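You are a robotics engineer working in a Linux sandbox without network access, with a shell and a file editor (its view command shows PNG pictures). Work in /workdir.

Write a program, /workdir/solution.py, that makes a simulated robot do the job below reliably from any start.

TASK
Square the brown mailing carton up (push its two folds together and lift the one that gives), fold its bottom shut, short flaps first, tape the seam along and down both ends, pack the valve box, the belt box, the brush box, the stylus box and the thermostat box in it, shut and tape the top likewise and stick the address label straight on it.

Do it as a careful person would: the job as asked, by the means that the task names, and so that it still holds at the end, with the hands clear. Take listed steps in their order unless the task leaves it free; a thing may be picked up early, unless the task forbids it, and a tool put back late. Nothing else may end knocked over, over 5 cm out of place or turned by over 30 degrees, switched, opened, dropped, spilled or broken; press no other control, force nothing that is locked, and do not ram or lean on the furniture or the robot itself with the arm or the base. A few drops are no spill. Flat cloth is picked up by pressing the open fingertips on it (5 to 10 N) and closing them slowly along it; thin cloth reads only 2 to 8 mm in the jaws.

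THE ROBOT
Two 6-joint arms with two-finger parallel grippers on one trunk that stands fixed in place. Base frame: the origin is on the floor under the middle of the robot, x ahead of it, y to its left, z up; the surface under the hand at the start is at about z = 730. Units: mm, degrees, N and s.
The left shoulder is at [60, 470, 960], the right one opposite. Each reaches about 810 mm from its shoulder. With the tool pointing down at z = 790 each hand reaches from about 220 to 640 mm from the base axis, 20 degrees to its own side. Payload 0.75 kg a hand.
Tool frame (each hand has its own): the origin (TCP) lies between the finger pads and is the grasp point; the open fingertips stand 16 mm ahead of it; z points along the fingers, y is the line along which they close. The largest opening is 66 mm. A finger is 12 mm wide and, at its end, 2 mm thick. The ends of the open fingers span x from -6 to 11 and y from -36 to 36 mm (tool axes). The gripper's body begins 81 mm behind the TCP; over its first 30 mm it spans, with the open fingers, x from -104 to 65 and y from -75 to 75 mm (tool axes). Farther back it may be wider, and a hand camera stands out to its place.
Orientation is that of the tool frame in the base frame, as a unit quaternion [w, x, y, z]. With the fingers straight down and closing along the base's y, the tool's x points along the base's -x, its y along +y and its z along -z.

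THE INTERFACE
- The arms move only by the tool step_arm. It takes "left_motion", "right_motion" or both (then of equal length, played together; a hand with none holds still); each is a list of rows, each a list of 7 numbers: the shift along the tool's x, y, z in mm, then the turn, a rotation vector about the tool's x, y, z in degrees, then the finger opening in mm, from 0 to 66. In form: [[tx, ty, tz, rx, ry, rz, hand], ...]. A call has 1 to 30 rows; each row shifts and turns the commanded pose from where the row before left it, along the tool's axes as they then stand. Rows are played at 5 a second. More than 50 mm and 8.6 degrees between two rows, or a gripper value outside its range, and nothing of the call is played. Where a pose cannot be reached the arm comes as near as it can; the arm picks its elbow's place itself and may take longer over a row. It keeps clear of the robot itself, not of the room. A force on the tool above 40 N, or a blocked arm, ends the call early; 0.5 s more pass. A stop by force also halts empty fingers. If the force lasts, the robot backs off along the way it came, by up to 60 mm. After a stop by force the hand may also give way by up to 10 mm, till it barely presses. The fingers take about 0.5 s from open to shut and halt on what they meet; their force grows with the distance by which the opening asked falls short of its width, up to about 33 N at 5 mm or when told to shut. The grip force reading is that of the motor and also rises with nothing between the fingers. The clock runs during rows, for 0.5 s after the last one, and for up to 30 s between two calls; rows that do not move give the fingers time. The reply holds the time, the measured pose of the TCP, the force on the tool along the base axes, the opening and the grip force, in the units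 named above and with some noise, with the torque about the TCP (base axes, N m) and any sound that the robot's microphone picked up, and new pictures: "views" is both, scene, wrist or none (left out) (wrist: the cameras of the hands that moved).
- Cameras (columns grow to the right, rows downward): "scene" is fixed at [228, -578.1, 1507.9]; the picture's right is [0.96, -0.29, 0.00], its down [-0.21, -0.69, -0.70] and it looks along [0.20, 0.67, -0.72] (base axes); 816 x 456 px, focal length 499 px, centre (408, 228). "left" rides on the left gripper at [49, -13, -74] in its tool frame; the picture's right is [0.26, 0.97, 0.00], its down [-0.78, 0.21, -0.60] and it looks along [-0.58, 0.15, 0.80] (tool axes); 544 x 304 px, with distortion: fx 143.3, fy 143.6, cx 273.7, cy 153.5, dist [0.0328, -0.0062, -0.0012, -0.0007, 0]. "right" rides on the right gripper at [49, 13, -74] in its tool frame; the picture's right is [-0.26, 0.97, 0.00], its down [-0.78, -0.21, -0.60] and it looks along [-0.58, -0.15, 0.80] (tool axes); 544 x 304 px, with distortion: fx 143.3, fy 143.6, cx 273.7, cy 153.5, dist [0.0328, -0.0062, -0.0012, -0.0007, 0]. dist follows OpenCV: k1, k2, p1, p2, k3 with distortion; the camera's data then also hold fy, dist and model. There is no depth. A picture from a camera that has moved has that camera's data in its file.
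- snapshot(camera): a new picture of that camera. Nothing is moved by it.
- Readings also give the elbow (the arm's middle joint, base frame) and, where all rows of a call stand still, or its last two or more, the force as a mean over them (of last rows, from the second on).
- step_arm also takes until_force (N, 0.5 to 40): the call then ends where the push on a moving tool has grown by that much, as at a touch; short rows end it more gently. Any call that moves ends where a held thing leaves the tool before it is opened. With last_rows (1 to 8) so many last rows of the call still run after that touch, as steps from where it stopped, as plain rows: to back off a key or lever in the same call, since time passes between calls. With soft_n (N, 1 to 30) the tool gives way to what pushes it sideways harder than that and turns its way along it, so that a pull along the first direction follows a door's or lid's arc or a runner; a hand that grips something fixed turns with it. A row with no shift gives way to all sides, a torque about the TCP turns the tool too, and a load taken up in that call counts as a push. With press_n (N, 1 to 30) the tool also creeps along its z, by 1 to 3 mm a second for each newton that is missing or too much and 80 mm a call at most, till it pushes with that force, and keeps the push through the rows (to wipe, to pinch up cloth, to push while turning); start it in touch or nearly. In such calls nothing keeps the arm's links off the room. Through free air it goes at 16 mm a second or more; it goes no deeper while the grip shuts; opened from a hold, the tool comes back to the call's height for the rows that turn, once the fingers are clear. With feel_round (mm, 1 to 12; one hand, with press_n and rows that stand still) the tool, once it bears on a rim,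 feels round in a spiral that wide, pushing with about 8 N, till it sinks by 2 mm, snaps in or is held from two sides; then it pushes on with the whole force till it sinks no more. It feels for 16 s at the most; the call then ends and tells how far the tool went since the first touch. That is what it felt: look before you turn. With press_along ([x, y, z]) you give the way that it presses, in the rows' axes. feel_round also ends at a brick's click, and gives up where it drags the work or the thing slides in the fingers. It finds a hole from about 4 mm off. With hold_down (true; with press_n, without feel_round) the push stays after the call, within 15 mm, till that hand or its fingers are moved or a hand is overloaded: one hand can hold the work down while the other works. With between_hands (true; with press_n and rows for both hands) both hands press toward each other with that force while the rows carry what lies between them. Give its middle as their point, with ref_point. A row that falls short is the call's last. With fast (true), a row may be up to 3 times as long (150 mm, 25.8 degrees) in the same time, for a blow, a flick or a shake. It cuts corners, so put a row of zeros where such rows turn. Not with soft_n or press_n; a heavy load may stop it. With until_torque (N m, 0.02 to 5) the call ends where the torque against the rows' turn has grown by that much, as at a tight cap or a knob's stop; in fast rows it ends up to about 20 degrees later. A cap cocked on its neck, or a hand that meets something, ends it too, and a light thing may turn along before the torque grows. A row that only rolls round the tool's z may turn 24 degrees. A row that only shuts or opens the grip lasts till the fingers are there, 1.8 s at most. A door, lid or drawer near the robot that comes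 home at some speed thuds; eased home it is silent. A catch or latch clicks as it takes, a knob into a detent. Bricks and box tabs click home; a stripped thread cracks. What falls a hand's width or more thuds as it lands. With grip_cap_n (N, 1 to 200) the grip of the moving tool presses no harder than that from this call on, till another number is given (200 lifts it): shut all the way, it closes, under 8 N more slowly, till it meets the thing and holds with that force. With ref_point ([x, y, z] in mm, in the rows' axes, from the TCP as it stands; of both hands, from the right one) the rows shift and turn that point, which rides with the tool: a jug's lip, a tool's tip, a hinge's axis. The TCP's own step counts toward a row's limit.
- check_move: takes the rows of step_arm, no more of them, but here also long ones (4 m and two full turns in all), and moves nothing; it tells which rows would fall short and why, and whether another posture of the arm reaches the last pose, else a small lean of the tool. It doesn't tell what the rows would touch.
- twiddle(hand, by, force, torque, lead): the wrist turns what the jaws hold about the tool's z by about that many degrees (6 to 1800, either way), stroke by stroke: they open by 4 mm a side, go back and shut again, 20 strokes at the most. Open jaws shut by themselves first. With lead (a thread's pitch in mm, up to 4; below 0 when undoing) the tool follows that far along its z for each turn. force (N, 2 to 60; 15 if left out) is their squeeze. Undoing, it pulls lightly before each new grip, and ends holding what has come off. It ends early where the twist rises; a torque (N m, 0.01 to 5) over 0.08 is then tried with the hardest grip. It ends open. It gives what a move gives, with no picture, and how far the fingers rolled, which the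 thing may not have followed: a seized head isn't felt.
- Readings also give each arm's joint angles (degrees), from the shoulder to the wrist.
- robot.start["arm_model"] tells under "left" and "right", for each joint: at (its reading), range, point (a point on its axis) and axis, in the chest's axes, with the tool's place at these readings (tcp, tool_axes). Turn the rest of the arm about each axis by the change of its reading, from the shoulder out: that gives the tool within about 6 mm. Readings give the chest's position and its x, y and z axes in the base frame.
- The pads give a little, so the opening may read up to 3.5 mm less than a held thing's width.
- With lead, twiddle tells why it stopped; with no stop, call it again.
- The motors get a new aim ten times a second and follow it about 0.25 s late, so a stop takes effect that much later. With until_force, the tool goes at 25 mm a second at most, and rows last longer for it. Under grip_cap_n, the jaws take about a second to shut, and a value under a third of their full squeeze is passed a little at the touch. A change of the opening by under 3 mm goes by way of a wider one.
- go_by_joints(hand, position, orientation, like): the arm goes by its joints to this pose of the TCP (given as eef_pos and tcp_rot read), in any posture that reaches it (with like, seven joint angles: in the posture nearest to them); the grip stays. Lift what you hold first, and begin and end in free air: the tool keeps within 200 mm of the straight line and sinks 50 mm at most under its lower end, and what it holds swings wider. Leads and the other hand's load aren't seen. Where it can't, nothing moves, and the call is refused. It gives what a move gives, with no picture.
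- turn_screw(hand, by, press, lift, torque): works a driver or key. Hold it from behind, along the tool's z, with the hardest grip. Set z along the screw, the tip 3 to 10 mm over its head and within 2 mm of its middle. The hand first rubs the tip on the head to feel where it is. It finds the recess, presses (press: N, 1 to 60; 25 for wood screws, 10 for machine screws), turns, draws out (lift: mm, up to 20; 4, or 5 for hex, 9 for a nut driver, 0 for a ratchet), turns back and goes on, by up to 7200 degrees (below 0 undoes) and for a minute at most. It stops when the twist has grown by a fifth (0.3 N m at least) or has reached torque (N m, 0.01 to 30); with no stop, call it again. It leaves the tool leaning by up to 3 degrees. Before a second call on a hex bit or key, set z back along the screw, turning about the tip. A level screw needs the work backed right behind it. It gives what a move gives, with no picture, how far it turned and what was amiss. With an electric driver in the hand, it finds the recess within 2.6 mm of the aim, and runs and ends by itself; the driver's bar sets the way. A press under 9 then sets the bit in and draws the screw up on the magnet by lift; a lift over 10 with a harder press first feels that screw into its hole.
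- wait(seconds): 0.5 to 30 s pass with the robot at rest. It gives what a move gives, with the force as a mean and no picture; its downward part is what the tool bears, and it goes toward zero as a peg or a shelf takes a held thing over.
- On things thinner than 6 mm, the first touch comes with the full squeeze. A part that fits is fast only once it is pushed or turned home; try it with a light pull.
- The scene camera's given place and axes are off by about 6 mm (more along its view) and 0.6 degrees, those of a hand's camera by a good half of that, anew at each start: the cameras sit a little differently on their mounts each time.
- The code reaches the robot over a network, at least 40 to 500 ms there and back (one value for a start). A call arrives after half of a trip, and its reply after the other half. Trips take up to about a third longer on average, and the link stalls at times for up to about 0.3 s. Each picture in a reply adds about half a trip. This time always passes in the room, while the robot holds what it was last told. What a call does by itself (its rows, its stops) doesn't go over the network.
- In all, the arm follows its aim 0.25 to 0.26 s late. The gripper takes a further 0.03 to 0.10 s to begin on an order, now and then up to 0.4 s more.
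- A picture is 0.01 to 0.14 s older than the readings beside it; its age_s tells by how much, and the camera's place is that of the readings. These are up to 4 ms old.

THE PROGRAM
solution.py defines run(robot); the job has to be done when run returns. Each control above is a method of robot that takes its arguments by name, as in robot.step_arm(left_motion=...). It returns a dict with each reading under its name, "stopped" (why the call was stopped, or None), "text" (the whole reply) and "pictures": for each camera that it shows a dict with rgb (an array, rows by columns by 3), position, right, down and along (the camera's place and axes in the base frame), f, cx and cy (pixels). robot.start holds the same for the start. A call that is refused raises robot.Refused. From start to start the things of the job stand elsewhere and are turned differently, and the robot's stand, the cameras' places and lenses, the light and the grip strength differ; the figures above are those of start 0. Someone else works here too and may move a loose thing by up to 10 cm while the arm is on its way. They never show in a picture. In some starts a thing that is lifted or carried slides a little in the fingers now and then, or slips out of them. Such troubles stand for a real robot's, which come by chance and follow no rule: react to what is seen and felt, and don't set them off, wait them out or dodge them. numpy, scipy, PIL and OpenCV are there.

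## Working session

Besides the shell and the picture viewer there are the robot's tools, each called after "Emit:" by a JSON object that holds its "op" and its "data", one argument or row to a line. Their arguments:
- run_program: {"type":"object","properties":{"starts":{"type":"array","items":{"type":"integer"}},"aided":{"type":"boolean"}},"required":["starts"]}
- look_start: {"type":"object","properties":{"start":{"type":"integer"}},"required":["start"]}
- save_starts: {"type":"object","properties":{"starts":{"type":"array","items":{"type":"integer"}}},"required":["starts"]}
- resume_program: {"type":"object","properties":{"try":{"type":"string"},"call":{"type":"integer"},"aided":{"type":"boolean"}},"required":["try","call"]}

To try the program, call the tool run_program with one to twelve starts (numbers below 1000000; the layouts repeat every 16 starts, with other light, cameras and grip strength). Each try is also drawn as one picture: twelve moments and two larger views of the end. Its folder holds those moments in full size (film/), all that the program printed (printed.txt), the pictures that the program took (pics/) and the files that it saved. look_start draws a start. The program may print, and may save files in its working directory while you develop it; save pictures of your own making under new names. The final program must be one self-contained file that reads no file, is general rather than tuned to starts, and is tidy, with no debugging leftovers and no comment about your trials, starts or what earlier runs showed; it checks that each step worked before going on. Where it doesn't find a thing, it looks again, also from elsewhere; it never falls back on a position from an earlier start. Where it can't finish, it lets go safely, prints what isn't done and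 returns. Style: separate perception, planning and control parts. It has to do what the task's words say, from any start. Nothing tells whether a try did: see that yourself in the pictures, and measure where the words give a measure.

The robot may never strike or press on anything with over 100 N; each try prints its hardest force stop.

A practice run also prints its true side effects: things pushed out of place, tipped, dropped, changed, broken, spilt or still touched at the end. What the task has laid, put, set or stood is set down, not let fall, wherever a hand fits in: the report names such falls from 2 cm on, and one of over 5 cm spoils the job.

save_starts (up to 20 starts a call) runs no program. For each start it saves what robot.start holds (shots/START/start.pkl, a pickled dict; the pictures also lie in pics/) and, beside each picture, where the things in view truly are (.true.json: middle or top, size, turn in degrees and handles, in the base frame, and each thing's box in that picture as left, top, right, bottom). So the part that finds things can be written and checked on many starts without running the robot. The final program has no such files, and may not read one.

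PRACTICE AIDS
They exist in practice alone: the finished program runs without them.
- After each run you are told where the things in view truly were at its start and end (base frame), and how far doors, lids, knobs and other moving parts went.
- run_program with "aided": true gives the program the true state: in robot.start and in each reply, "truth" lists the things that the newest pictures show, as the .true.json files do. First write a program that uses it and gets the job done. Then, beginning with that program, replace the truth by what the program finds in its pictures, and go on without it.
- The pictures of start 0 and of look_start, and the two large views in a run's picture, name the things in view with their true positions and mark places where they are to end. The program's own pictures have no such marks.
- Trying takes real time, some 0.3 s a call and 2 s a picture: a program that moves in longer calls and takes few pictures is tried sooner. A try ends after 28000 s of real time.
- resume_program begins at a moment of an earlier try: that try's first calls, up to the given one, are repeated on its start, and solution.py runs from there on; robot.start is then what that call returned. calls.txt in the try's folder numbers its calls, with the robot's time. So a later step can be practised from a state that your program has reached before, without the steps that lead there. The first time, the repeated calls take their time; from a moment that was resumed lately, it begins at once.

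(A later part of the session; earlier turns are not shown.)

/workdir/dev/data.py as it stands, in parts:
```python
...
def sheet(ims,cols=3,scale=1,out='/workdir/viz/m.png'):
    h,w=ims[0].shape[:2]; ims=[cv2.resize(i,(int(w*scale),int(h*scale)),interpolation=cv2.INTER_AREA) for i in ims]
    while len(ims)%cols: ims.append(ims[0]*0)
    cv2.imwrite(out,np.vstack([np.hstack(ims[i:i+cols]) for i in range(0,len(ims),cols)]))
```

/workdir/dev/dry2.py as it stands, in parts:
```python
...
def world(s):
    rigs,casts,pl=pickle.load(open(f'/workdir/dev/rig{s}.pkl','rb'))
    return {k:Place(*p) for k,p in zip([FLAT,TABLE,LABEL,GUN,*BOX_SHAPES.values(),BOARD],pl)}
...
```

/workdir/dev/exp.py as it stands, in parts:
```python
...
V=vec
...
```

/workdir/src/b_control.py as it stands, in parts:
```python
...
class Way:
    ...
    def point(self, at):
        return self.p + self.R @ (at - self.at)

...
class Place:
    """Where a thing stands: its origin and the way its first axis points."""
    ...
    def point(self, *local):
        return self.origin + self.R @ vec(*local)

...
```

```bash
cd /workdir && cat src/d2_moves.py
```

```text
# ======================================================================================
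# Planning: the steps of the job, as way points in the frames of the things
# ======================================================================================

HANDS = {'left': -1, 'right': 1}        # the end of the carton at which each hand works
PARK = {'left': vec(-20, -25, 95, 0, 80, 0), 'right': vec(-15, -25, 95, 0, 80, 0)}

# Where each box goes in the carton (u, v), how far along it the fingers hold it, and the pitch that fits the hand in.
SLOTS = {'valve': (-50, 36, 20, 96), 'belt': (54, 32, 18, 98), 'brush': (-60, -36, 16, 101),
         'stylus': (64, -36, 12, 105), 'thermostat': (5, -36, 0, 79)}

TIP_EDGE = vec(-6, 0, 16)
GUN_TO_TOOL = pointing(0, 90, 180)
GUN_GRIP, GUN_ROLLER, GUN_RIM, GUN_MASS = vec(-44, -17.5, -7), vec(141, -48, 0), vec(141, -48, -29), vec(25, 0, 0)


def on_gun(point):
    """A point of the held tape gun, in the tool's frame."""
    return GUN_TO_TOOL.T @ (point - GUN_GRIP)


def ease(hand, way):
    """How far, in degrees, the wrist stays from its stops and from being straight at this way point."""
    return max((min(q[4], 180 - np.abs(q[[3, 5]]).max()) for q in postures(hand, way.tcp, way.R)), default=-99)


class Moves:
    """The hands' motions for each step, given where the things are."""

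    def __init__(self, body):
        self.body, self.gun_path, self.gun_aloft = body, None, None

    def approach(self, grip=None, wrist_up=(), **ways):
        """Swings to way points in free air; the hands named in `wrist_up` bend their wrists the other way."""
        goals = {}
        for hand, way in ways.items():
            found = [q for q in postures(hand, way.tcp, way.R) if (q[4] < 0) == (hand in wrist_up)]
            if not found:
                raise Trouble(f'the {hand} hand cannot reach {way.p.round()}')
            goals[hand] = found[0]
        self.body.swing(grip, **goals)

    def park(self, *hands):
        self.body.swing(**{hand: PARK[hand] for hand in hands or HANDS})

    def both(self, make, *specs, hands=HANDS, **options):
        self.body.move(**{hand: [make(HANDS[hand], *spec) for spec in specs] for hand in hands}, **options)

    def enter(self, make, *spec, hands=HANDS, wrist_up=()):
        self.approach(make(1, *spec).grip, wrist_up, **{hand: make(HANDS[hand], *spec) for hand in hands})

    def gaze(self, aside=0, distance=260, pitch=58, **targets):
        """Points the hand cameras, fingers shut, at these points: from the shoulders' side, or from `aside` of it."""
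        ways = {}
        for hand, target in targets.items():
            R = pointing(bearing(target - shoulder(hand)) - SIDE[hand] * aside, pitch)
            ways[hand] = Way(target - distance * R[:, 2], R)
        self.approach(0, **ways)
        self.body.wait(0.5)

    # ---- the flat carton; its frame is in its middle and its folds lie 190 mm to either side ----

    def slide_flat(self, flat, goal):
        """Presses on the flat carton with both hands and draws it over the table."""
        def finger(end, place, z, push=0.0, drag=NO_FORCE):
            way = place.way((100 * end - 30, 0, z), pointing(90 + 90 * end, 75), 0)
            return way.moved(push=drag - push * Z)

        drag = 1.5 * unit(goal.origin - flat.origin)
        self.enter(finger, flat, 170)
        self.both(finger, (flat, 35))
        self.body.settle('left', 'right', within=3)
        self.both(finger, (flat, 12), (flat, 9, 4), speed=8)
        self.both(finger, (flat, 9, 4, drag), (goal, 9, 4, drag), (goal, 9, 4), (goal, 14), speed=10, turn=3)
        self.both(finger, (goal, 170))

    def square_up(self, flat):
        """The left hand backs the left fold, the right one pushes and lifts the right fold. It takes it well past upright,
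        since the creases spring back."""
        def backstop(u, z, pitch, push=NO_FORCE):
            return flat.way((u, 0, z), pointing(0, pitch), 60, push, TIP_EDGE)

        def pusher(u, z, pitch, push=NO_FORCE):
            return flat.way((u, 0, z), pointing(180, pitch), 60, push, TIP_EDGE)

        def backing(angle, force):
            pitch = np.interp(angle, (25, 90), (75, 45))
            return backstop(-194, 12 * cos_sin(pitch)[0], pitch, vec(0.4 * force, 0, -4))

        def raising(angle, push=NO_FORCE):
            c, s = cos_sin(angle)
            return pusher(18 + 162 * c, 4 + 160 * s, np.interp(angle, (20, 70, 100, 140), (65, 55, 55, 75)), push)

        body = self.body
        self.approach(60, left=backstop(-200, 170, 75), right=pusher(210, 170, 65))
        body.move(left=backstop(-200, 22, 75), right=pusher(210, 22, 65))
        body.settle('left', 'right')
        body.move(left=[backstop(-193, 3, 75, -5 * Z)] * 2, right=[pusher(208, 7.5, 65), pusher(189, 7.5, 65)], speed=5)
        self.mark('touch')
        body.move(left=[backing(0, f) for f in (5, 8, 8, 10)], speed=4,
                  right=[pusher(186, z, 65, -f * X) for z, f in ((7.5, 5), (7.5, 8), (16, 8), (22, 10))])
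        self.mark('lift')
        arc = ((12, 10), (25, 7), (40, 4), (60, 2), (80, 1), (92, 1))
        body.move(left=[backing(*step) for step in arc], right=[raising(angle, -f * X) for angle, f in arc], speed=8, turn=4)
        body.move(right=raising(96, vec(-1, 0, -4)))
        self.mark('up')
        body.move(left=[backstop(-225, 40, 50), backstop(-290, 230, 50)])
        body.move(right=[raising(angle, -4 * Z) for angle in (110, 125, 140)], speed=8)
        body.wait(6)
        self.mark('bent')
        body.move(right=[raising(angle) for angle in (125, 105, 85, 65)], speed=10)
        body.move(right=pusher(160, 260, 58), speed=20)

    # ---- carrying the carton between both hands ----

    @staticmethod
    def clasp(spot, grip, spins, lift=0.2):
        """Way points of both hands' open fingertips on a spot of the end walls."""
        def make(end, centre, yaw, roll, pitches, gap, squeeze):
            G, R = rz(yaw) @ rx(roll), pointing(90 + 90 * end, pitches[end > 0], spins[end > 0])
            return Way(centre + G @ (spot + end * (113.5 + gap) * X), G @ R,
                       grip, -end * squeeze * G[:, 0] + lift / 2 * squeeze * Z, FINGERTIP)
        return make

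    def stand_on_head(self, tube, goal):
        """Lifts the lying tube by its end walls and stands it on its top flaps."""
        hands = self.clasp(vec(0, -23, 5), 40, (0, 0))
        start, end = tube.origin + 83.5 * Z, goal.origin + 131.5 * Z
        middle = vec(*(start + end)[:2] / 2, 905)
        low, level = (20, 25), (0, 0)
        self.enter(hands, start + 130 * Z, tube.yaw, 0, low, 45, 0, wrist_up=['left'])
        self.both(hands, (start, tube.yaw, 0, low, 25, 0))
        self.body.settle('left', 'right', within=3)
        self.both(hands, (start, tube.yaw, 0, low, 0, 0), (start, tube.yaw, 0, low, 0, 7), speed=6)
        self.both(hands, (start + 50 * Z, tube.yaw, 0, low, 0, 7), (middle, (tube.yaw + goal.yaw) / 2, -45, (0, 0), 0, 7),
                  (end + 30 * Z, goal.yaw, -90, level, 0, 7), speed=15, turn=5)
        self.both(hands, (end - 2 * Z, goal.yaw, -90, level, 0, 7), speed=5)
        self.both(hands, (end - 2 * Z, goal.yaw, -90, level, 0, 0), (end, goal.yaw, -90, level, 25, 0), speed=8)
        self.both(hands, (end + 130 * Z, goal.yaw, -90, level, 35, 0))
        self.park()

    def turn_over(self, carton, goal):
        """Lifts the carton off its top flaps and sets it down on its taped bottom."""
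        hands = self.clasp(vec(0, 0, -10), 60, (0, 180))
        start, end = carton.origin + 131.5 * Z, goal.origin + 52.5 * Z
        middle = vec(*(start + end)[:2] / 2, 950)
        low, level, steep = (15, 35), (0, 0), (-48, -42)
        self.enter(hands, start + 80 * Z, carton.yaw, 0, (5, 30), 30, 0, wrist_up=['left'])
        self.both(hands, (start, carton.yaw, 0, low, 22, 0))
        self.body.settle('left', 'right', within=3)
        self.both(hands, (start, carton.yaw, 0, low, 0, 0), (start, carton.yaw, 0, low, 0, 7), speed=6)
        self.both(hands, (start + 30 * Z, carton.yaw, 0, (10, 30), 0, 7), (middle, goal.yaw, 0, level, 0, 7),
                  (middle, goal.yaw, 90, level, 0, 7), (middle, goal.yaw, 180, level, 0, 7),
                  (end + 25 * Z, goal.yaw, 180, steep, 0, 7), speed=15, turn=5)
        self.both(hands, (end - 2 * Z, goal.yaw, 180, steep, 0, 7), speed=5)
        self.both(hands, (end - 2 * Z, goal.yaw, 180, steep, 0, 0), (end, goal.yaw, 180, steep, 30, 0), speed=8)
        self.both(hands, (end + 150 * Z, goal.yaw, 180, steep, 45, 0))
        self.park()

    def carry(self, carton, goal, loaded):
        """Moves the standing carton by its end walls: the empty one just clear of the table, the loaded one sliding."""
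        hands = self.clasp(np.zeros(3), 60, (0, 0), 0.1 if loaded else 0.2)
        height, lift, pitches, squeeze = (66, 0, (32, 50), 6) if loaded else (140, 12, (22, 48), 7)
        start, end = carton.origin + height * Z, goal.origin + height * Z
        self.enter(hands, start + 120 * Z, carton.yaw, 0, (10, 48), 35, 0, wrist_up=['left'])
        self.both(hands, (start, carton.yaw, 0, pitches, 22, 0))
        self.body.settle('left', 'right', within=3)
        self.both(hands, (start, carton.yaw, 0, pitches, 0, 0), (start, carton.yaw, 0, pitches, 0, squeeze), speed=6)
        self.both(hands, (start + lift * Z, carton.yaw, 0, pitches, 0, squeeze), (end + lift * Z, goal.yaw, 0, pitches, 0, squeeze),
                  speed=10, turn=3)
        self.both(hands, (end - 2 * Z, goal.yaw, 0, pitches, 0, squeeze), (end - 2 * Z, goal.yaw, 0, pitches, 0, 0), speed=5)
        self.both(hands, (end, goal.yaw, 0, pitches, 15, 0), speed=8)
        self.both(hands, (end + 130 * Z, goal.yaw, 0, (10, 48), 25, 0))
        self.park()

    # ---- flaps; `rim` has its origin in the middle of the opening, level with the long flaps' hinges ----

    def flare_long_flaps(self, rim):
        """Bends both long flaps outward, which makes room for the hands between them."""
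        def finger(end, v, z, push=NO_FORCE):
            return rim.way((-15, -end * v, z), pointing(90 + 90 * end, 58, 90 + 90 * end), 0, push)

        def on_flap(end, angle, push):
            c, s = cos_sin(angle)
            return finger(end, 81.5 + 58 * s - 4 * c, 58 * c + 4 * s, push * vec(0, -end * c, -s))

        self.enter(finger, 58, 105)
        self.both(finger, (58, 58), speed=20)
        self.both(on_flap, (0, 0), (25, 1), (50, 1.5), (75, 2), (95, 2), speed=10)
        self.body.wait(3)
        self.mark('flared')
        self.both(on_flap, (70, 0), (40, 0), speed=15)
        self.both(finger, (100, 100))

    def fold_short_flaps(self, rim, loaded):
        """Folds both short flaps far beyond level and holds them there, so that they spring back to about level.
        In the loaded carton the tall boxes stop the left one early."""
        def finger(end, u, z, pitch, push=NO_FORCE):
            return rim.way((end * u, 0, z), rx(12 * (end > 0)) @ pointing(90 + 90 * end, pitch, 90 + 90 * end), 30, push)

        def on_flap(end, angle, push):
            angle = min(angle, 130) if loaded and end < 0 else angle
            c, s = cos_sin(angle)
            return finger(end, 111.5 - 50 * s + 5 * c, -3.5 + 50 * c + 5 * s, np.interp(angle, (0, 90, 140), (60, 68, 76)),
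                          -push * vec(end * c, 0, s))

        self.enter(finger, 140, 100, 60)
        self.both(finger, (135, 50, 60), speed=20)
        self.body.settle('left', 'right', within=3)
        self.both(on_flap, (0, 0), (30, 1.5), (60, 2.5), (90, 3), (115, 3.5), (145, 4), speed=9)
        self.body.wait(9)
        self.mark('short')
        self.both(on_flap, (90, 0), (55, 0), speed=15)
        self.both(finger, (100, 90, 60))

    def fold_long_flaps(self, rim, loaded):
        """Lifts the flared long flaps and creases them shut; they spring about half way back.
        On the loaded carton the left hand first lies across its short flap, and the hands take turns."""
        def finger(end, v, z, push=NO_FORCE):
            return rim.way((-10 + 20 * loaded * (end > 0), -end * v, z), pointing(85 + 85 * end, 50, 90 + 90 * end), 0, push)

        def on_flap(end, angle, push):
            c, s = cos_sin(angle)
            v, z = (87 - 81 * s, 81 * c - 27) if angle < 0 else (81.5 - 48 * s + 5 * c, 48 * c + 5 * s)
            return finger(end, v, z, push * vec(0, end * c, -s))

        def across(z, push=0.0):
            return rim.way((-72, 28, z), pointing(0, 25), 0, -push * Z)

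        if loaded:
            self.approach(0, left=across(90))
            self.body.move(left=[across(35), across(-6, 3), across(-8, 12)], speed=10)
        for hands in (['right'], ['left']) if loaded else (HANDS,):
            if hands == ['left']:
                self.body.move(left=[across(30), across(110)])
            self.enter(finger, 175, 80, hands=hands)
            self.both(finger, (175, 8), hands=hands, speed=20)
            self.both(on_flap, (-65, 0), (-45, 0), (-20, 1), (0, 1.5), (30, 2), (60, 2.5), (90, 3), (98, 6 + 3 * loaded), hands=hands, speed=11)
            self.mark('long')
        self.body.wait(8)
        self.both(on_flap, (70, 0), (30, 0), speed=15)
        self.both(finger, (90, 90))

    def hold_shut(self, rim):
        """The left hand presses both long flaps down, a finger on either side of the seam."""
        def astride(z, push=0.0):
            return rim.way((-50, 0, z), pointing(-15, 60), 66, -push * Z)

        self.approach(66, left=astride(100))
        self.body.settle('left')
        self.body.move(left=[astride(60), astride(8, 5), astride(6, 12)], speed=10)

    # ---- the boxes ----

    def pack(self, name, box, rim):
        """Takes a box across its width and sets it down in its slot. `box` has its origin in the middle of its top."""
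        body, size, (u, v, along, pitch) = self.body, BOXES[name], SLOTS[name]
        held, depth, clear = pointing(0, pitch), min(size[2] - 9, 18), min(size[1] + 22, 66)
        turns = (0, 90, 180, 270) if size[0] == size[1] else (0, 180)
        grasp = max((Place(box.origin, box.yaw + turn).way((along, 0, -depth), held) for turn in turns),
                    key=lambda way: min(ease('left', way), ease('left', way.moved(180 * Z))))
        aloft = grasp.moved((955 - grasp.p[2]) * Z)
        self.approach(clear, left=aloft)
        body.move(left=grasp.moved(45 * Z))
        body.settle('left')
        body.move(left=grasp, speed=12)
        body.move(left=grasp.moved(grip=0), still=2)
        body.arms['left'].load = (0.1, np.zeros(3))
        body.move(left=aloft)
        slot, turn = Place(vec(*rim.point(u, v, 0)[:2], 730 + 11), rim.yaw), rx(8 * np.sign(v)) @ rz(180 * (u > 20))

        def over(height):
            return slot.way(turn @ vec(along, 0, size[2] - depth) + height * Z, turn @ held)

        self.approach(left=over(195))
        body.move(left=over(150))
        body.settle('left')
        body.move(left=over(30), speed=20)
        self.mark(name)
        body.move(left=over(0), speed=8)
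        body.arms['left'].load = (0.0, np.zeros(3))
        body.move(left=over(0).moved(grip=min(size[1] + 10, 66)), still=2)
        body.move(left=over(190), speed=25)

    # ---- the tape gun ----

    @staticmethod
    def tipping(gun, q):
        """Steps that raise the gun's handle while its roller rests on the table, which spares the grip its weight."""
        steps, start = [], q
        for share in np.arange(1, 15) / 14:
            q = vec(*q[:3], start[3] + 55 * share, start[4] + (88 - start[4]) * share, start[5])
            for _ in range(8):
                points, axes, tcp, R = chain('right', q)
                rim = tcp + R @ on_gun(GUN_RIM)
                miss = gun.point(*GUN_RIM) - 25 * share * X + 12 * np.hypot(*R[2, :2]) * Z - rim
                q[:3] += np.degrees(np.linalg.solve(np.cross(axes[:3], rim - points[:3]).T, miss))
            steps.append((q, Way(*forward('right', q))))
        return steps

    def take_gun(self, gun):
        body, arm = self.body, self.body.arms['right']
        grasp = gun.way(GUN_GRIP, GUN_TO_TOOL, at=np.zeros(3))
        self.approach(45, right=grasp.moved(110 * Z))
        body.move(right=grasp.moved(50 * Z))
        body.settle('right')
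        body.move(right=grasp, speed=12)
        body.move(right=grasp.moved(grip=0), still=2)
        arm.load = (0.3, np.zeros(3))
        self.gun_path = [(arm.q, grasp)] + self.tipping(gun, arm.q)
        body.play({'right': self.gun_path[1:]})
        arm.load = (0.45, on_gun(GUN_MASS))
        body.move(right=body.aim('right').moved(25 * Z), speed=8)
        body.move(right=body.aim('right').moved(110 * Z), speed=25)
        self.gun_aloft = arm.q
        body.swing(right=vec(0, -25, 105, arm.q[3], 0, arm.q[5]))
        body.swing(right=vec(0, -25, 105, 0, -10, 0))

    def put_gun_back(self):
        body, arm = self.body, self.body.arms['right']
        body.swing(right=vec(0, -25, 105, 0, -10, 0))
        body.swing(right=vec(0, -25, 105, self.gun_aloft[3], 0, self.gun_aloft[5]))
        body.swing(right=self.gun_aloft)
        body.move(right=self.gun_path[-1][1].moved(20 * Z), speed=25)
        body.move(right=self.gun_path[-1][1], speed=5)
        arm.load = (0.3, np.zeros(3))
        body.play({'right': self.gun_path[::-1]})
        arm.load = (0.0, np.zeros(3))
        body.move(right=body.aim('right').moved(grip=45), still=2)
        body.move(right=body.aim('right').moved(110 * Z), speed=20)
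        self.park('right')

    def tape(self, rim, down=9.0):
        """One strip up the right wall, along the seam and down the left wall, while the left hand holds the carton.
        Tells whether the strip was heard to run in one piece."""
        body, trim, nose = self.body, np.zeros(3), on_gun(GUN_ROLLER)

        def roller(u, z, lean, along=0.0, down=0.0):
            c, s = cos_sin(lean)
            R = np.array([[s, c, 0], [0, 0, -1], [-c, s, 0]])
            return rim.way(trim + (u, 0, z + 1.5), R @ GUN_TO_TOOL, push=vec(along, 0, -down), at=nose)

        def roll(*specs, speed=5, until=lambda u, z: True, nudge=(0, 0), tries=5):
            for _ in range(tries):
                body.move(right=[roller(*spec) for spec in specs], speed=speed, turn=4)
                u, v, z = rim.local(body.where('right', nose).p)
                self.mark(f'{specs[-1]} {u:.0f} {v:.0f} {z - 1.5:.0f} {trim} {body.width("right")} {body.reply.get("heard")} {body.force("right")}')
                trim[1] = np.clip(trim[1] - 0.6 * v, -25, 25)
                if until(u, z - 1.5):
                    return
                trim[[0, 2]] += nudge
                specs = specs[-1:]
            raise Trouble('the tape gun does not get round the corner')

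        def aside(z, push=0.0):
            return rim.way((-35, 58, z), pointing(-45, 45), 0, -push * Z)

        ready = roller(180, 50, -8)
        body.swing(right=inverse('right', ready.tcp, ready.R, body.arms['right'].q))
        body.move(right=roller(152, -20, -8))
        body.move(right=roller(148, -50, -8), speed=10)
        body.settle('right', within=3)
        body.sounds.clear()
        free = body.width('right')
        roll((126, -50, -8, -5.5))
        roll((126, -25, -8, -5.5), speed=6)
        roll((126, -6, -8, -5.5), until=lambda u, z: z > -14, nudge=(0, 6))
        roll((126, -2, -8, -1), (126, 22, -8, -1), until=lambda u, z: z > 14, nudge=(0, 6), speed=7)
        roll((100, 20, -8, -1), until=lambda u, z: u < 104 and body.width('right') < free + 0.7, nudge=(-5, 3))
        trim[[0, 2]] = 0
        roll((96, 12, -8, -1, down), (60, 12, -6, -1, down), speed=7, until=lambda u, z: z > 0, tries=1)
        roll((20, 12, -5, -1, down), speed=8)
        body.move(left=[body.aim('left').moved(25 * Z), aside(30)], speed=15)
        body.move(left=aside(2, 10), speed=8)
        roll((-30, 12, 0, -0.5, down), speed=8)
        roll((-65, 12, 17, 0, down - 1), speed=6)
        roll((-95, 12, 35, 0, down - 2), speed=6)
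        roll((-112, 12, 44, 0, 4), (-126, 4, 51, 0, 2), (-128, -10, 53, 0, 2.5), speed=4,
             until=lambda u, z: u < -118 and z < 0, nudge=(-7, -3))
        trim[0] = 0
        roll((-126, -10, 53, 5, 2.5), speed=4)
        roll((-126, -32, 53, 5, 3), speed=6)
        roll((-126, -52, 53, 5, 3), speed=6, until=lambda u, z: z < -45, nudge=(0, -7))
        whole = 'snap' not in body.sounds and body.sounds.count('rip') >= 5
        body.sounds.clear()
        for z, lean, along in (-60, 32, 4), (-62, 22, 3):
            if 'snap' not in body.sounds:
                roll((-126, z, lean, along, 3), speed=3)
        trim[:] = 0
        body.move(right=[roller(-150, -58, 30), roller(-160, 30, 20), roller(-100, 70, 0)], speed=15)
        body.move(left=[aside(30), aside(110)])
        self.park('left')
        return whole

    # ---- the label ----

    def take_label(self, label):
        """Pinches the end that overhangs the feeder and peels the label off. Its first axis points away from that end."""
        def tab(x, z, grip=None):
            return label.way((x - 57, 0, z), pointing(0, 20, 90), grip)

        self.approach(30, right=tab(-30, 90))
        self.body.move(right=tab(-15, 2), speed=20)
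        self.body.settle('right')
        self.body.move(right=[tab(14, 2), tab(14, 2, 0)], speed=8, still=2)
        self.body.move(right=[tab(19, 25), tab(29, 55)], speed=4)
        self.body.move(right=tab(20, 130), speed=12)

    def lay_label(self, spot):
        """Lands the label's free end and rolls it down, so that its middle comes to `spot`."""
        body = self.body

        def pinch(u, z, grip=None):
            return spot.way((u, 0, z), pointing(180, 28, 90), grip)

        def finger(z, push=0.0):
            return spot.way((-20, 0, z), pointing(0, 50), 0, -push * Z)

        self.approach(right=pinch(19, 110))
        body.move(right=pinch(19, 78), speed=12)
        body.settle('right')
        self.mark('a')
        body.move(right=pinch(19, 60), speed=3)
        self.mark('b')
        body.move(right=[pinch(-57 + np.sqrt(98 ** 2 - z ** 2), z) for z in (50, 40, 30, 20, 10, 6)], speed=4)
        self.mark('c')
        self.approach(0, left=finger(60))
        body.move(left=[finger(15), finger(4, 8)], speed=8)
        self.mark('d')
        body.move(right=[pinch(41, 7, 6), pinch(41, 7, 6)], still=2)
        body.move(right=[pinch(72, 10), pinch(95, 40)], speed=4)
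        self.mark('e')
        body.move(left=finger(50))

    def mark(self, name):
        pass
```

```bash
cd /workdir && cat dev/exp.py dev/dry2.py dev/data.py dev/t_survey.py && cat solution.py && cat last.sh rep.sh mont.py crop.py && ls runs | tail -30
```

```text
"""Development harness: loads the parts in src/ and adds logging, checkpoints and truth printing."""
import glob, pickle, copy, os, traceback
for _f in sorted(glob.glob('/workdir/src/*.py')): exec(compile(open(_f).read(),_f,'exec'))
np.set_printoptions(precision=1, suppress=True, linewidth=200)
V=vec
CAL={0:{'left':V(1.1,.3,-.8,-2.6,1.9,-.2, 0,-.2,0,-.1,-1.1,2.2),'right':V(.4,.7,-.7,-.6,.4,-1.1, 0,.4,0,.7,.6,-1.4)},
     3:{'left':V(2.2,-.2,-.2,-5.1,1.2,-1.5, .2,.2,0,-3.5,2.3,1.2),'right':V(-1,.1,-.2,2.8,1.5,-.2, .2,0,0,-.6,.2,-2.4)}}
class Tap:
    """Counts and logs the calls."""
    def __init__(s,robot,n=0): s.robot=robot; s.n=n; s.start=robot.start; s.Refused=robot.Refused; s.log=[dict(robot.start,n=n)]; s.truth={}; s.see(robot.start)
    def see(s,r):
        s.now=r.get('truth',[])
        for t in s.now: s.truth[t['name']]=t
    def __getattr__(s,k):
        f=getattr(s.robot,k)
        def g(**kw):
            r=f(**kw); s.n+=1; s.log.append(dict(r,n=s.n,call=k,kw=kw)); s.see(r); return r
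        return g
class Dev(Body):
    def __init__(s,robot,cal=None,state=None):
        Body.__init__(s,Tap(robot))
        if state:
            d=pickle.load(open(glob.glob(f'/workdir/runs/{state[0]}*/ck_{state[1]}.pkl')[0],'rb'))
            s.arms,s.robot.n,s.reply,s.mem=d['arms'],d['n'],d['reply'],d['mem']
        else:
            s.mem={}
            for h in SIDE:
                if cal is not None: s.arms[h].offset=CAL[cal][h][:6]
                s.anchor(h)
    def ck(s,name):
        pickle.dump(dict(arms=s.arms,n=s.robot.n,reply={k:v for k,v in s.reply.items() if k!='pictures'},mem=s.mem),open(f'ck_{name}.pkl','wb')); print('checkpoint',name,'call',s.robot.n)
    def pic(s,c,name=''):
        r=s.robot.snapshot(camera=c); cv2.imwrite(f'v{s.robot.n:03d}_{c}{name}.png',r['pictures'][c]['rgb'][...,::-1]); return r
    def show(s,*hands,tag=''):
        o=[]
        for h in hands:
            a=s.aim(h); w=s.where(h,a.at); o+=[h[0],'p',w.p,'dp',w.p-a.p,'dR',rotvec(w.R@a.R.T).round(),'F',s.force(h).round(),'w',s.width(h)]
        print(s.robot.n,tag,*o)
    def thing(s,name):
        for k,t in s.robot.truth.items():
            if k.endswith(name): return t
    def angles(s):
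        d={t['name'][21:].replace(' flap','').replace(' bottom','B').replace(' top','T').replace(' wall','W'):round(t['now'],1) for t in s.robot.now if 'now' in t}
        c=[t for t in s.robot.now if t['name'].endswith('carton')]
        print('    ',' '.join(f'{k}={d[k]:g}' for k in sorted(d,key=lambda k:k[::-1])))
def experiment(cal=None,state=None):
    def deco(f):
        def run(robot):
            b=Dev(robot,cal,state)
            try: f(b)
            except Trouble as e: print('TROUBLE',e); print(''.join(traceback.format_tb(e.__traceback__)[1:2])); b.pic('scene')
            finally: pickle.dump(b.robot.log,open('log.pkl','wb'))
        return run
    return deco
HAND=np.array([(x,y,z) for x in(-15,15) for y in(-75,0,75) for z in(-81,-111)]+[(x,y,z) for x in(-104,-60) for y in(-21,21) for z in(-92,-128)]+[(65,y,z) for y in(-25,25) for z in(-66,-111)]+[(x,y,z) for x,y in((40,0),(-40,0),(0,40),(0,-40)) for z in(-140,-200,-235)],float)
def boxdist(P,lo,hi):
    d=np.maximum(lo-P,P-hi); return np.where(d.max(1)>0,np.linalg.norm(np.maximum(d,0),axis=1),d.max(1)).min()
class Dry(Dev):
    """Kinematics only: prints the joint angles and clearances of each move."""
    feeder=V(559,-280,0); quiet=False
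    def __init__(s,state=None):
        if state: d=pickle.load(open(glob.glob(f'/workdir/runs/{state[0]}*/ck_{state[1]}.pkl')[0],'rb')); s.arms,s.mem,s.reply=d['arms'],d['mem'],d['reply']
        else:
            s.arms={h:Arm(h) for h in SIDE}; s.mem={}
            for h,a in s.arms.items(): a.q=PARK[h]; a.aim=Way(*forward(h,a.q))
        s.robot=s; s.n=0; s.t=0; s.sounds=[]
    def play(s,steps,still=0,**o):
        n=max(map(len,steps.values())); s.t+=n/5+.7; pts={}
        for h,a in s.arms.items():
            Q=[q for q,_ in steps.get(h,[(a.q,0)])]; Q+=Q[-1:]*(n-len(Q)); pts[h]=np.array([p+HAND@R.T for p,R in (forward(h,q) for q in Q)])
        gap=min(np.linalg.norm(l[:,None]-r[None],axis=2).min() for l,r in zip(pts['left'],pts['right']))
        fr=[f for f in traceback.extract_stack() if f.filename.endswith(('d_job.py','solution.py')) and f.name not in('both','enter','approach','park')][-1]
        for h,st in steps.items():
            a=s.arms[h]; Q=np.array([a.q]+[q for q,_ in st]); a.q,a.aim=st[-1]; P=pts[h].reshape(-1,3)
            c=dict(table=P[:,2].min()-730,slab=boxdist(P,V(-400,-700,0),V(170,700,833)),feeder=boxdist(P,s.feeder+V(-60,-62,0),s.feeder+V(85,62,805)),hands=gap)
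            w=[f'{k}={v:.0f}' for k,v in c.items() if v<(20 if k!='hands' else 33)]
            if Q[:,2].min()<50: w+=[f'q3={Q[:,2].min():.0f}']
            if np.abs(Q[:,4]).min()<12 and traceback.extract_stack()[-2].name!='swing': w+=['q5~0']
            if np.abs(Q[:,[3,5]]).max()>165: w+=['limit']
            if np.abs(np.diff(Q,axis=0)).max()>14: w+=[f'step={np.abs(np.diff(Q,axis=0)).max():.0f}']
            if w or not s.quiet: print(fr.name[:12],fr.lineno,h[0],len(st),a.q.round(),*w)
    def joints(s,h): return s.arms[h].q
    def wait(s,seconds): s.t+=seconds
    def pic(s,*a): pass
    def ck(s,*a): pass
    def show(s,*a,**k): pass
    def angles(s): pass
    def thing(s,n): pass
_experiment=experiment
def experiment(cal=None,state=None):
    def deco(f):
        if f.__module__=='__main__': f(Dry(state))
        return _experiment(cal,state)(f)
    return deco
def gunpose(b,C,G):
    t=b.thing('gun'); d=G.T@(V(*t['handles'][0])-V(*t['centre'])); c=G.T@(V(*t['centre'])-C)
    L=np.degrees(np.arctan2(-d[0],d[2]))-10.6; co,s=cos_sin(L)
    heard=[l for r in b.robot.log[getattr(b,'_h',0):] for l in r.get('text','').split('\n') if l.startswith('heard')]
    b._h=len(b.robot.log); print('     gun roller',V(c[0]+141*s-48*co,c[1]-1.5*d[1],c[2]-141*co-48*s),'lean',round(L,1),heard)
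Dev.gunpose=gunpose; Dry.gunpose=lambda *a:None
def true_place(b,z,guess):
    if isinstance(b,Dry): return Place(V(*guess[:2],z),guess[2])
    b.pic('scene'); t=b.thing('carton'); c=V(*t['centre']); c+=heading(t['yaw']+90)*(81.5 if c[2]>830 else -81.5); print('   carton',c[:2],t['yaw'],end=''); b.angles()
    return Place(V(*c[:2],z),t['yaw'])
def job(b):
    j=Moves(b); j.__dict__.update(b.mem)
    def mark(name): print('--',name); b.pic('scene',name); b.angles(); b.show('left','right')
    j.mark=mark; return j
def save(j,name):
    j.body.mem={k:v for k,v in j.__dict__.items() if k not in('body','eyes','mark')}; j.body.ck(name)
at=lambda p,z:Place(V(p[0],p[1],z),p[2])
Dry.quiet=True
Dry.snapshot=lambda *a,**k:None
from exp import *
def capsule(a,b,r):
    d=unit(b-a); e=unit(cross(d,V(.1,.2,1))); f=cross(d,e)
    return [a+(b-a)*t+r*k for t in (.1,.4,.7,.95) for k in (e,-e,f,-f)]
TIP=lambda g:np.array([(x,s*(g/2+y),z) for s in(1,-1) for x,y,z in((-6,1,16),(11,1,16),(-10,20,-45),(24,20,-45))],float)
GUNP=np.array([on_gun(p) for p in np.vstack([drum(38,11,52,(-25,25))[::3],block((-157,-25),(-28,-6),(-15,15)),drum(141,-48,12,(-27,27))[::8]])])
class Rec(Body):
    def __init__(s):
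        s.arms={h:Arm(h) for h in SIDE}; s.sounds=['rip']*9; s.log=[]; s.reply={}; s.t=0; s.tag=''
        for h,a in s.arms.items(): a.q=PARK[h]; a.aim=Way(*forward(h,a.q))
    def play(s,steps,still=0,**o):
        n=max(map(len,steps.values())); s.t+=(n+still)/5+.7; st=traceback.extract_stack(); swing=st[-2].name=='swing'
        fr=[f for f in st if f.filename.endswith(('moves.py','job.py','dry2.py')) and f.name not in('both','enter','approach','park','roll','play')][-1]
        rec={}
        for h,a in s.arms.items():
            S=steps.get(h,[(a.q,a.aim)]); S=S+S[-1:]*(n-len(S)); P=[]; q0=a.q
            for q,w in S:
                if h in steps and w.grip is not None: a.grip=w.grip
                po,ax,p,R=chain(h,q); loc=np.vstack([HAND,TIP(a.grip)]+([GUNP] if h=='right' and a.load[0]>.4 else []))
                P.append(np.vstack([p+loc@R.T,capsule(po[2],po[3],28)]))
            a.q,a.aim=S[-1]; rec[h]=(np.array(P),np.array([q0]+[q for q,_ in S]),h in steps)
        s.log.append((s.tag,f'{fr.name}:{fr.lineno}',swing,rec,s.carton))
    def joints(s,h): return s.arms[h].q
    def width(s,h): return 22
    def force(s,h): return NO_FORCE
    def wait(s,seconds): s.t+=seconds
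def up(p,z): return p.shifted(0,0,z)
def sequence(b,W,flat,spot,pack,tape):
    m=Moves(b)
    def look(p,half,z,shape): b.carton=(p,shape); m.gaze(left=p.point(-half,0,z),right=p.point(half,0,z))
    B=lambda u,v,z:(V(-u,-v,0),V(u,v,z))
    b.carton=None; b.tag='slide'; look(flat,100,0,B(190,131,12))
    if flat.gap(spot)>5: m.slide_flat(flat,spot); look(spot,100,0,B(190,131,12))
    b.tag='square'; m.square_up(spot); t=spot.shifted(-85,0,0); look(t,113,100,B(118,131,167))
    b.tag='stand'; m.stand_on_head(t,pack); look(pack,113,120,B(113,83,263))
    for rim,loaded in ((182,False),(103,True)):
        b.tag=f'flaps{rim}'; r=up(pack,rim); m.flare_long_flaps(r); look(pack,113,rim*.6,B(113,150,rim+81))
        if loaded:
            for n in BOXES: b.tag='pack'; m.pack(n,up(W[BOX_SHAPES[n]],BOXES[n][2]),r)
            b.tag=f'flaps{rim}'; look(pack,113,rim*.6,B(113,150,rim+81))
        m.fold_short_flaps(r,loaded); look(pack,113,rim*.6,B(113,150,rim+60))
        m.fold_long_flaps(r,loaded); look(pack,113,rim*.6,B(113,83,rim+55))
        b.tag=f'carry{rim}'; m.carry(pack,tape,loaded); look(tape,113,rim*.6,B(113,83,rim+55))
        b.tag=f'gun{rim}'; m.take_gun(up(W[GUN],29)); b.tag=f'tape{rim}'; m.hold_shut(up(tape,rim)); b.carton=(tape,B(113,83,rim)); m.tape(up(tape,rim))
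        b.tag=f'gun{rim}'; m.put_gun_back(); look(tape,113,rim*.6,B(113,83,rim))
        b.tag=f'back{rim}'
        if loaded: m.carry(tape,pack,True); look(pack,113,60,B(113,83,103))
        else: m.turn_over(tape,pack); look(pack,113,60,B(113,83,184))
    b.tag='label'; m.take_label(W[LABEL]); m.lay_label(pack.shifted(0,-41,104.5)); m.park()
def world(s):
    rigs,casts,pl=pickle.load(open(f'/workdir/dev/rig{s}.pkl','rb'))
    return {k:Place(*p) for k,p in zip([FLAT,TABLE,LABEL,GUN,*BOX_SHAPES.values(),BOARD],pl)}
def report(b,W,margin=15,only=None):
    O={'slab':(Place(V(0,0,730),0),V(-400,-700,60),V(170,700,103)),'feeder':(W[LABEL],V(-34,-60,-75),V(86,60,3)),'label':(W[LABEL],V(-57,-38,-1),V(0,38,1)),
       'gun':(W[GUN],V(-14,-62,0),V(153,63,60)),'handle':(W[GUN],V(-157,-29,0),V(0,-6,44)),'board':(W[BOARD],V(-100,-150,0),V(100,150,9)),
       'leaflet':(W[TABLE],V(445,-810,0),V(600,-400,330)),'cloth':(W[TABLE],V(410,-380,0),V(570,-210,60)),'table':(W[TABLE],V(0,-1170,-40),V(700,0,0))}
    for n,sz in BOXES.items(): O[n]=(W[BOX_SHAPES[n]],V(*sz)*(-.5,-.5,0),V(*sz)*(.5,.5,1))
    out={}; gone=False
    for tag,where,swing,rec,carton in b.log:
        gone|=tag=='pack'; w={}
        for h,(P,Q,moving) in rec.items():
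            if not moving: continue
            P=P.reshape(-1,3)
            for n,(p,lo,hi) in {**O,**({'carton':(carton[0],*carton[1])} if swing and carton else {})}.items():
                if (n in BOXES and gone) or (n in('gun','handle') and tag[:3] in('gun','tap')) or (n in ('label','feeder') and where.startswith('take_label')) or (n=='table' and where.startswith(('square','slide','take_gun','put_gun','pack'))): continue
                d=boxdist(p.local(P),lo,hi)
                if d<margin+20*swing: w[h[0]+':'+n]=d
            if Q[:,2].min()<45: w[h[0]+':q3']=Q[:,2].min()
            if np.abs(Q[:,4]).min()<10 and not swing: w[h[0]+':q5']=np.abs(Q[:,4]).min()
            if np.abs(Q[:,[3,5]]).max()>170: w[h[0]+':lim']=180-np.abs(Q[:,[3,5]]).max()
            if np.abs(np.diff(Q,axis=0)).max()>16: w[h[0]+':step']=-np.abs(np.diff(Q,axis=0)).max()
        gap=min(np.linalg.norm(l[:,None]-r[None],axis=2).min() for l,r in zip(rec['left'][0],rec['right'][0]))
        if gap<30+20*swing: w['hands']=gap
        for k,d in w.items(): key=(tag,where+'~'*swing,k); out[key]=min(out.get(key,999),d)
    return out
def claims(b,tags,place,top=100):
    P=np.vstack([place.local(P.reshape(-1,3)) for tag,where,swing,rec,c in b.log if tag in tags and not swing for P,Q,mv in rec.values() if mv])
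    for lo,hi in((-20,20),(20,50),(50,65),(65,82),(82,103)):
        for side in(-1,1):
            S=P[(P[:,2]>=lo)&(P[:,2]<hi)&(P[:,0]*side>0)]
            if len(S): print('   ',tags[0],'z',hi,'u',S[:,0].min().round(),S[:,0].max().round(),'v',S[:,1].min().round(),S[:,1].max().round())
if __name__=='__main__':
    W=world(0); b=Rec(); spot=Place(V(390,-70,730),-90); pack=Place(V(370,60,730),-75); tape=Place(V(385,-30,730),-57)
    sequence(b,W,spot,spot,pack,tape); print(b.t)
    for k,d in report(b,W).items(): print(*k,round(d))
    claims(b,['square'],spot); claims(b,['flaps103','label'],pack); claims(b,['tape103'],tape)
    b=Rec(); b.carton=None; m=Moves(b); b.tag='c'; m.carry(pack,pack,True); claims(b,['c'],pack);b.tag='t'; m.turn_over(pack,pack); claims(b,['t'],pack); b.tag='s'; m.stand_on_head(pack,pack); claims(b,['s'],pack)
import sys; sys.path.insert(0,'/workdir/dev')
from exp import *
def load(run):
    L=pickle.load(open(glob.glob(f'/workdir/runs/{run}/log.pkl')[0],'rb')); views=[]; T={}; last=None
    for r in L:
        if 'left_eef_pos' in r: last=r
        for t in r.get('truth',[]): T.setdefault(t['name'],t)
        for c,p in r.get('pictures',{}).items():
            v=View(c,p,last); v.n=r['n']; v.raw=p['rgb']; v.truth={t['name']:t for t in r.get('truth',[])}; views.append(v)
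    for c in RIG_SPREAD:
        vs=[v for v in views if v.camera==c]
        if vs:
            k=colour_cast(vs[:8])
            for v in vs: v.cast=k
    return views,T
def flat_truth(T):
    d=V(*T['brown mailing carton back wall']['pivot']); t=T.get('brown mailing carton') or T['brown mailing carton inside']
    return Place(V(*(d-190*heading(t['yaw']))[:2],730),t['yaw'])
def draw(v,things,window=2,scale=1):
    im=v.raw[...,::-1].copy(); im[(v.clear==0)]//=2; im[(v.clear==0),0]+=40
    im=cv2.resize(im,None,fx=scale,fy=scale,interpolation=cv2.INTER_CUBIC)
    for s,p in things.items():
        l,px,n,f=edges(v,s,p,window)
        for u,ok in zip(v.project(p.origin+l@p.R.T),f): cv2.circle(im,tuple(int(round(x)) for x in (u+.5)*scale-.5),1,(255,255,0) if ok else (0,0,255),-1)
    return im
def sheet(ims,cols=3,scale=1,out='/workdir/viz/m.png'):
    h,w=ims[0].shape[:2]; ims=[cv2.resize(i,(int(w*scale),int(h*scale)),interpolation=cv2.INTER_AREA) for i in ims]
    while len(ims)%cols: ims.append(ims[0]*0)
    cv2.imwrite(out,np.vstack([np.hstack(ims[i:i+cols]) for i in range(0,len(ims),cols)]))
from data import *
import time
for s in map(int,sys.argv[1:]):
    views,T=load(f'05[67]_start{s}'); t0=time.time(); views=views[3:-3]+views[-1:]
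    for v in views: v.cast=np.zeros(2)
    e=Eyes(None); th=e.calibrate(views); f=flat_truth(T); F=th[FLAT]
    N={BOARD:'order board',LABEL:'address label',GUN:'red tape gun',**{k:n+' box' for n,k in BOX_SHAPES.items()}}
    A=np.array([th[k].origin[:2] for k in N if N[k] in T]+[F.origin[:2]]); B=np.array([T[N[k]]['centre'][:2] for k in N if N[k] in T]+[f.origin[:2]])
    a,b=(A-A.mean(0))@[1,1j],(B-B.mean(0))@[1,1j]; ang=np.angle(np.vdot(b,a)); d=np.abs(a-b*np.exp(1j*ang))
    print(s,'%.1f'%(time.time()-t0),'err',d,'yaw',np.round([wrap(th[k].yaw-T[N[k]]['yaw']-np.degrees(ang),90) for k in N if N[k] in T]).astype(int),[int(100*agreement([v for v in views if v.camera==h],FLAT,F)[0]) for h in SIDE])
    pickle.dump((e.rigs,e.casts,[(p.origin,p.yaw) for p in th.values()]),open(f'/workdir/dev/rig{s}.pkl','wb'))
import sys; sys.path.insert(0,'/workdir/dev')
from exp import *
SURVEY=[((-9,11,129,89,-40,-38),(53,-3,123,52,31,21)),
        ((-7,15,105,-28,72,-33),(61,16,99,-17,64,-82)),
        ((-69,8,108,20,47,-105),(40,38,59,9,109,12)),
        ((-65,2,128,62,40,90),(45,-1,111,-11,95,73)),
        ((-58,18,99,16,106,66),(19,2,135,-84,-27,46)),
        ((-40,29,77,-17,68,136),(3,12,107,20,68,58)),
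        ((-25,0,100,0,80,0),(5,0,100,0,80,0))]
@experiment(cal=None)
def run(b):
    for l,r in SURVEY:
        b.swing(0,left=V(*l),right=V(*r)); b.wait(.5)
        for h in SIDE: b.robot.snapshot(camera=h)
    b.swing(66,**PARK); b.wait(.5)
    for h in ('left','right','scene'): b.robot.snapshot(camera=h)
#!/bin/bash
# last.sh cols scale [glob]: montage of the newest run's own pictures
rm -f /workdir/viz/m.png; d=$(ls -d /workdir/runs/* | tail -1); python3 /workdir/mont.py $1 $2 $d/${3:-v*.png} 2>/dev/null; echo $d
#!/bin/bash
# side by side: cropped scene pictures and wrist pictures of the newest run
cd /workdir; python3 crop.py $1 $2 $3 $4 ${5:-1.4} 3 >/dev/null; cp viz/m.png viz/a.png; ./last.sh 3 ${6:-0.8} 'v*[tt].png'
python3 - <<'P'
import cv2,numpy as np,os
ims=[cv2.imread(f) for f in('viz/a.png','viz/m.png') if os.path.exists(f)]; w=max(i.shape[1] for i in ims)
cv2.imwrite('viz/m.png',np.vstack([np.pad(i,((0,0),(0,w-i.shape[1]),(0,0))) for i in ims]))
P
import sys, cv2, numpy as np
def montage(files, out, cols=2, scale=1.0):
    ims=[cv2.imread(f) for f in files]
    ims=[cv2.resize(i,None,fx=scale,fy=scale,interpolation=cv2.INTER_CUBIC if scale>1 else cv2.INTER_AREA) for i in ims]
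    h=max(i.shape[0] for i in ims); w=max(i.shape[1] for i in ims)
    rows=-(-len(ims)//cols)
    M=np.zeros((rows*h,cols*w,3),np.uint8)
    for k,i in enumerate(ims):
        M[k//cols*h:k//cols*h+i.shape[0],k%cols*w:k%cols*w+i.shape[1]]=i
        cv2.putText(M,files[k].split('/')[-1][:-4],(k%cols*w+4,k//cols*h+14),0,0.45,(0,255,255),1)
    cv2.imwrite(out,M)
if __name__=='__main__':
    montage(sys.argv[3:],'/workdir/viz/m.png',int(sys.argv[1]),float(sys.argv[2]))
import sys,glob,cv2,numpy as np,os
# crop.py x0 y0 x1 y1 scale cols [glob] [run]
x0,y0,x1,y1=map(int,sys.argv[1:5]); s=float(sys.argv[5]); cols=int(sys.argv[6]); pat=sys.argv[7] if len(sys.argv)>7 else 'v*scene.png'
d='/workdir/runs/'+sys.argv[8] if len(sys.argv)>8 else sorted(glob.glob('/workdir/runs/*'))[-1]
if os.path.exists('/workdir/viz/m.png'): os.remove('/workdir/viz/m.png')
F=sorted(glob.glob(d+'/'+pat)); ims=[]
for f in F:
    i=cv2.resize(cv2.imread(f)[y0:y1,x0:x1],None,fx=s,fy=s,interpolation=cv2.INTER_CUBIC); cv2.putText(i,os.path.basename(f)[:-4],(2,12),0,.4,(0,255,255),1); ims.append(i)
while len(ims)%cols: ims.append(ims[0]*0)
cv2.imwrite('/workdir/viz/m.png',np.vstack([np.hstack(ims[i:i+cols]) for i in range(0,len(ims),cols)])); print(d)
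042_start0
043_start0
044_start0
045_start0
046_start0
047_start0
048_start0
049_start0
050_start0
051_start0
052_start0
053_start0
054_start0
055_start0
056_start0
056_start1
056_start2
056_start3
056_start4
056_start5
056_start6
056_start7
057_start10
057_start11
057_start12
057_start13
057_start14
057_start15
057_start8
057_start9
```

View /workdir/start0/pics/000_scene.png

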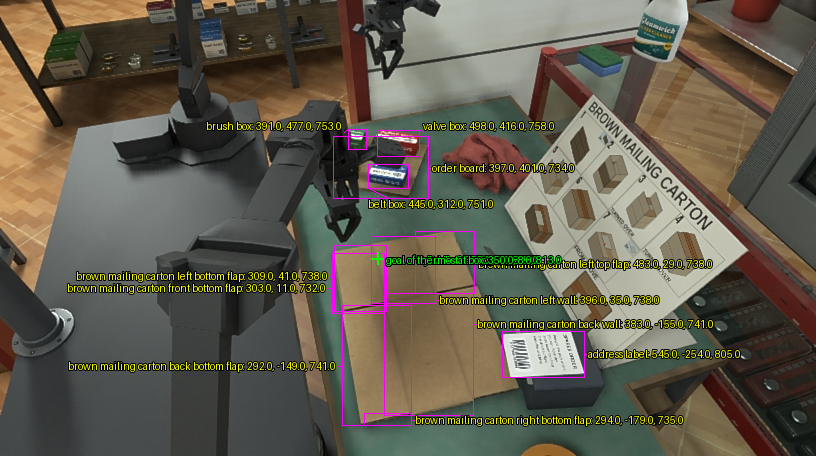

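```bash
cd /workdir/dev && cat > t_worlds.py <<'E'
from dry2 import *
ims=[]
for s in range(16):
    W=world(s); im=np.full((330,560,3),255,np.uint8); k=.4
    px=lambda P:np.stack([(700-P[...,1])*k,(850-P[...,0])*k],-1).astype(np.int32)
    def rect(p,lo,hi,c): cv2.polylines(im,[px(np.array([p.point(u,v,0) for u,v in((lo[0],lo[1]),(hi[0],lo[1]),(hi[0],hi[1]),(lo[0],hi[1]))]))],True,c,1)
    rect(W[TABLE],(0,-1170),(700,0),(0,150,0)); rect(W[FLAT],(-190,-131),(190,131),(0,80,160)); rect(W[LABEL],(-57,-60),(86,60),(0,0,0)); rect(W[GUN],(-157,-60),(153,63),(0,0,255)); rect(W[BOARD],(-100,-150),(100,150),(0,80,160))
    rect(W[TABLE],(445,-810),(600,-400),(150,150,150)); rect(W[TABLE],(410,-380),(570,-210),(150,150,250)); rect(Place(V(0,0,0),0),(0,-700),(170,700),(90,90,90))
    for n,sz in BOXES.items(): rect(W[BOX_SHAPES[n]],V(*sz)*-.5,V(*sz)*.5,(255,0,0))
    cv2.putText(im,str(s),(5,20),0,.7,(0,0,0),2); ims.append(im)
    f=lambda p:f'({p.origin[0]:.0f},{p.origin[1]:.0f},{p.yaw:.0f})'
    print(s,'T',f(W[TABLE]),'F',f(W[FLAT]),'L',f(W[LABEL]),'G',f(W[GUN]),'B',f(W[BOARD]),'miny box',min(W[b].origin[1] for b in BOX_SHAPES.values()).round())
from data import sheet
sheet(ims,4,.85)
E
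python3 t_worlds.py
```

```text
0 T (209,563,0) F (389,-75,-94) L (545,-254,-14) G (440,-430,-14) B (395,401,59) miny box 312.0
1 T (308,615,1) F (470,19,-96) L (664,-222,1) G (584,-379,-5) B (486,391,182) miny box 295.0
2 T (169,564,-1) F (316,-95,-93) L (502,-279,0) G (367,-430,4) B (367,347,88) miny box 283.0
3 T (209,511,0) F (403,-89,-67) L (548,-308,-7) G (431,-474,7) B (388,356,95) miny box 284.0
4 T (204,563,1) F (348,-33,-97) L (557,-272,0) G (436,-436,-5) B (383,366,31) miny box 294.0
5 T (221,510,-1) F (379,-103,-82) L (554,-338,-1) G (409,-503,4) B (376,351,81) miny box 283.0
6 T (271,558,-1) F (437,-47,-69) L (606,-289,-1) G (541,-458,1) B (449,349,77) miny box 278.0
7 T (322,607,-1) F (491,20,-91) L (655,-237,-1) G (510,-364,9) B (516,385,7) miny box 294.0
8 T (261,560,-0) F (406,-66,-87) L (590,-284,-2) G (463,-440,17) B (458,349,92) miny box 293.0
9 T (224,559,-1) F (390,-29,-91) L (554,-288,-1) G (409,-414,9) B (386,384,-4) miny box 286.0
10 T (320,609,-1) F (493,23,-91) L (659,-232,-0) G (515,-361,10) B (507,411,79) miny box 342.0
11 T (214,512,-0) F (395,-67,-123) L (550,-329,-1) G (448,-481,-7) B (380,370,106) miny box 304.0
12 T (157,560,0) F (301,-61,-94) L (487,-261,-5) G (346,-446,-4) B (354,364,101) miny box 306.0
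13 T (303,563,0) F (459,-22,-98) L (633,-275,2) G (513,-421,10) B (493,364,81) miny box 296.0
14 T (221,561,-1) F (441,-25,-72) L (542,-278,4) G (436,-449,20) B (415,333,87) miny box 277.0
15 T (163,561,0) F (309,-2,-96) L (507,-280,-0) G (363,-409,9) B (418,381,177) miny box 283.0
```

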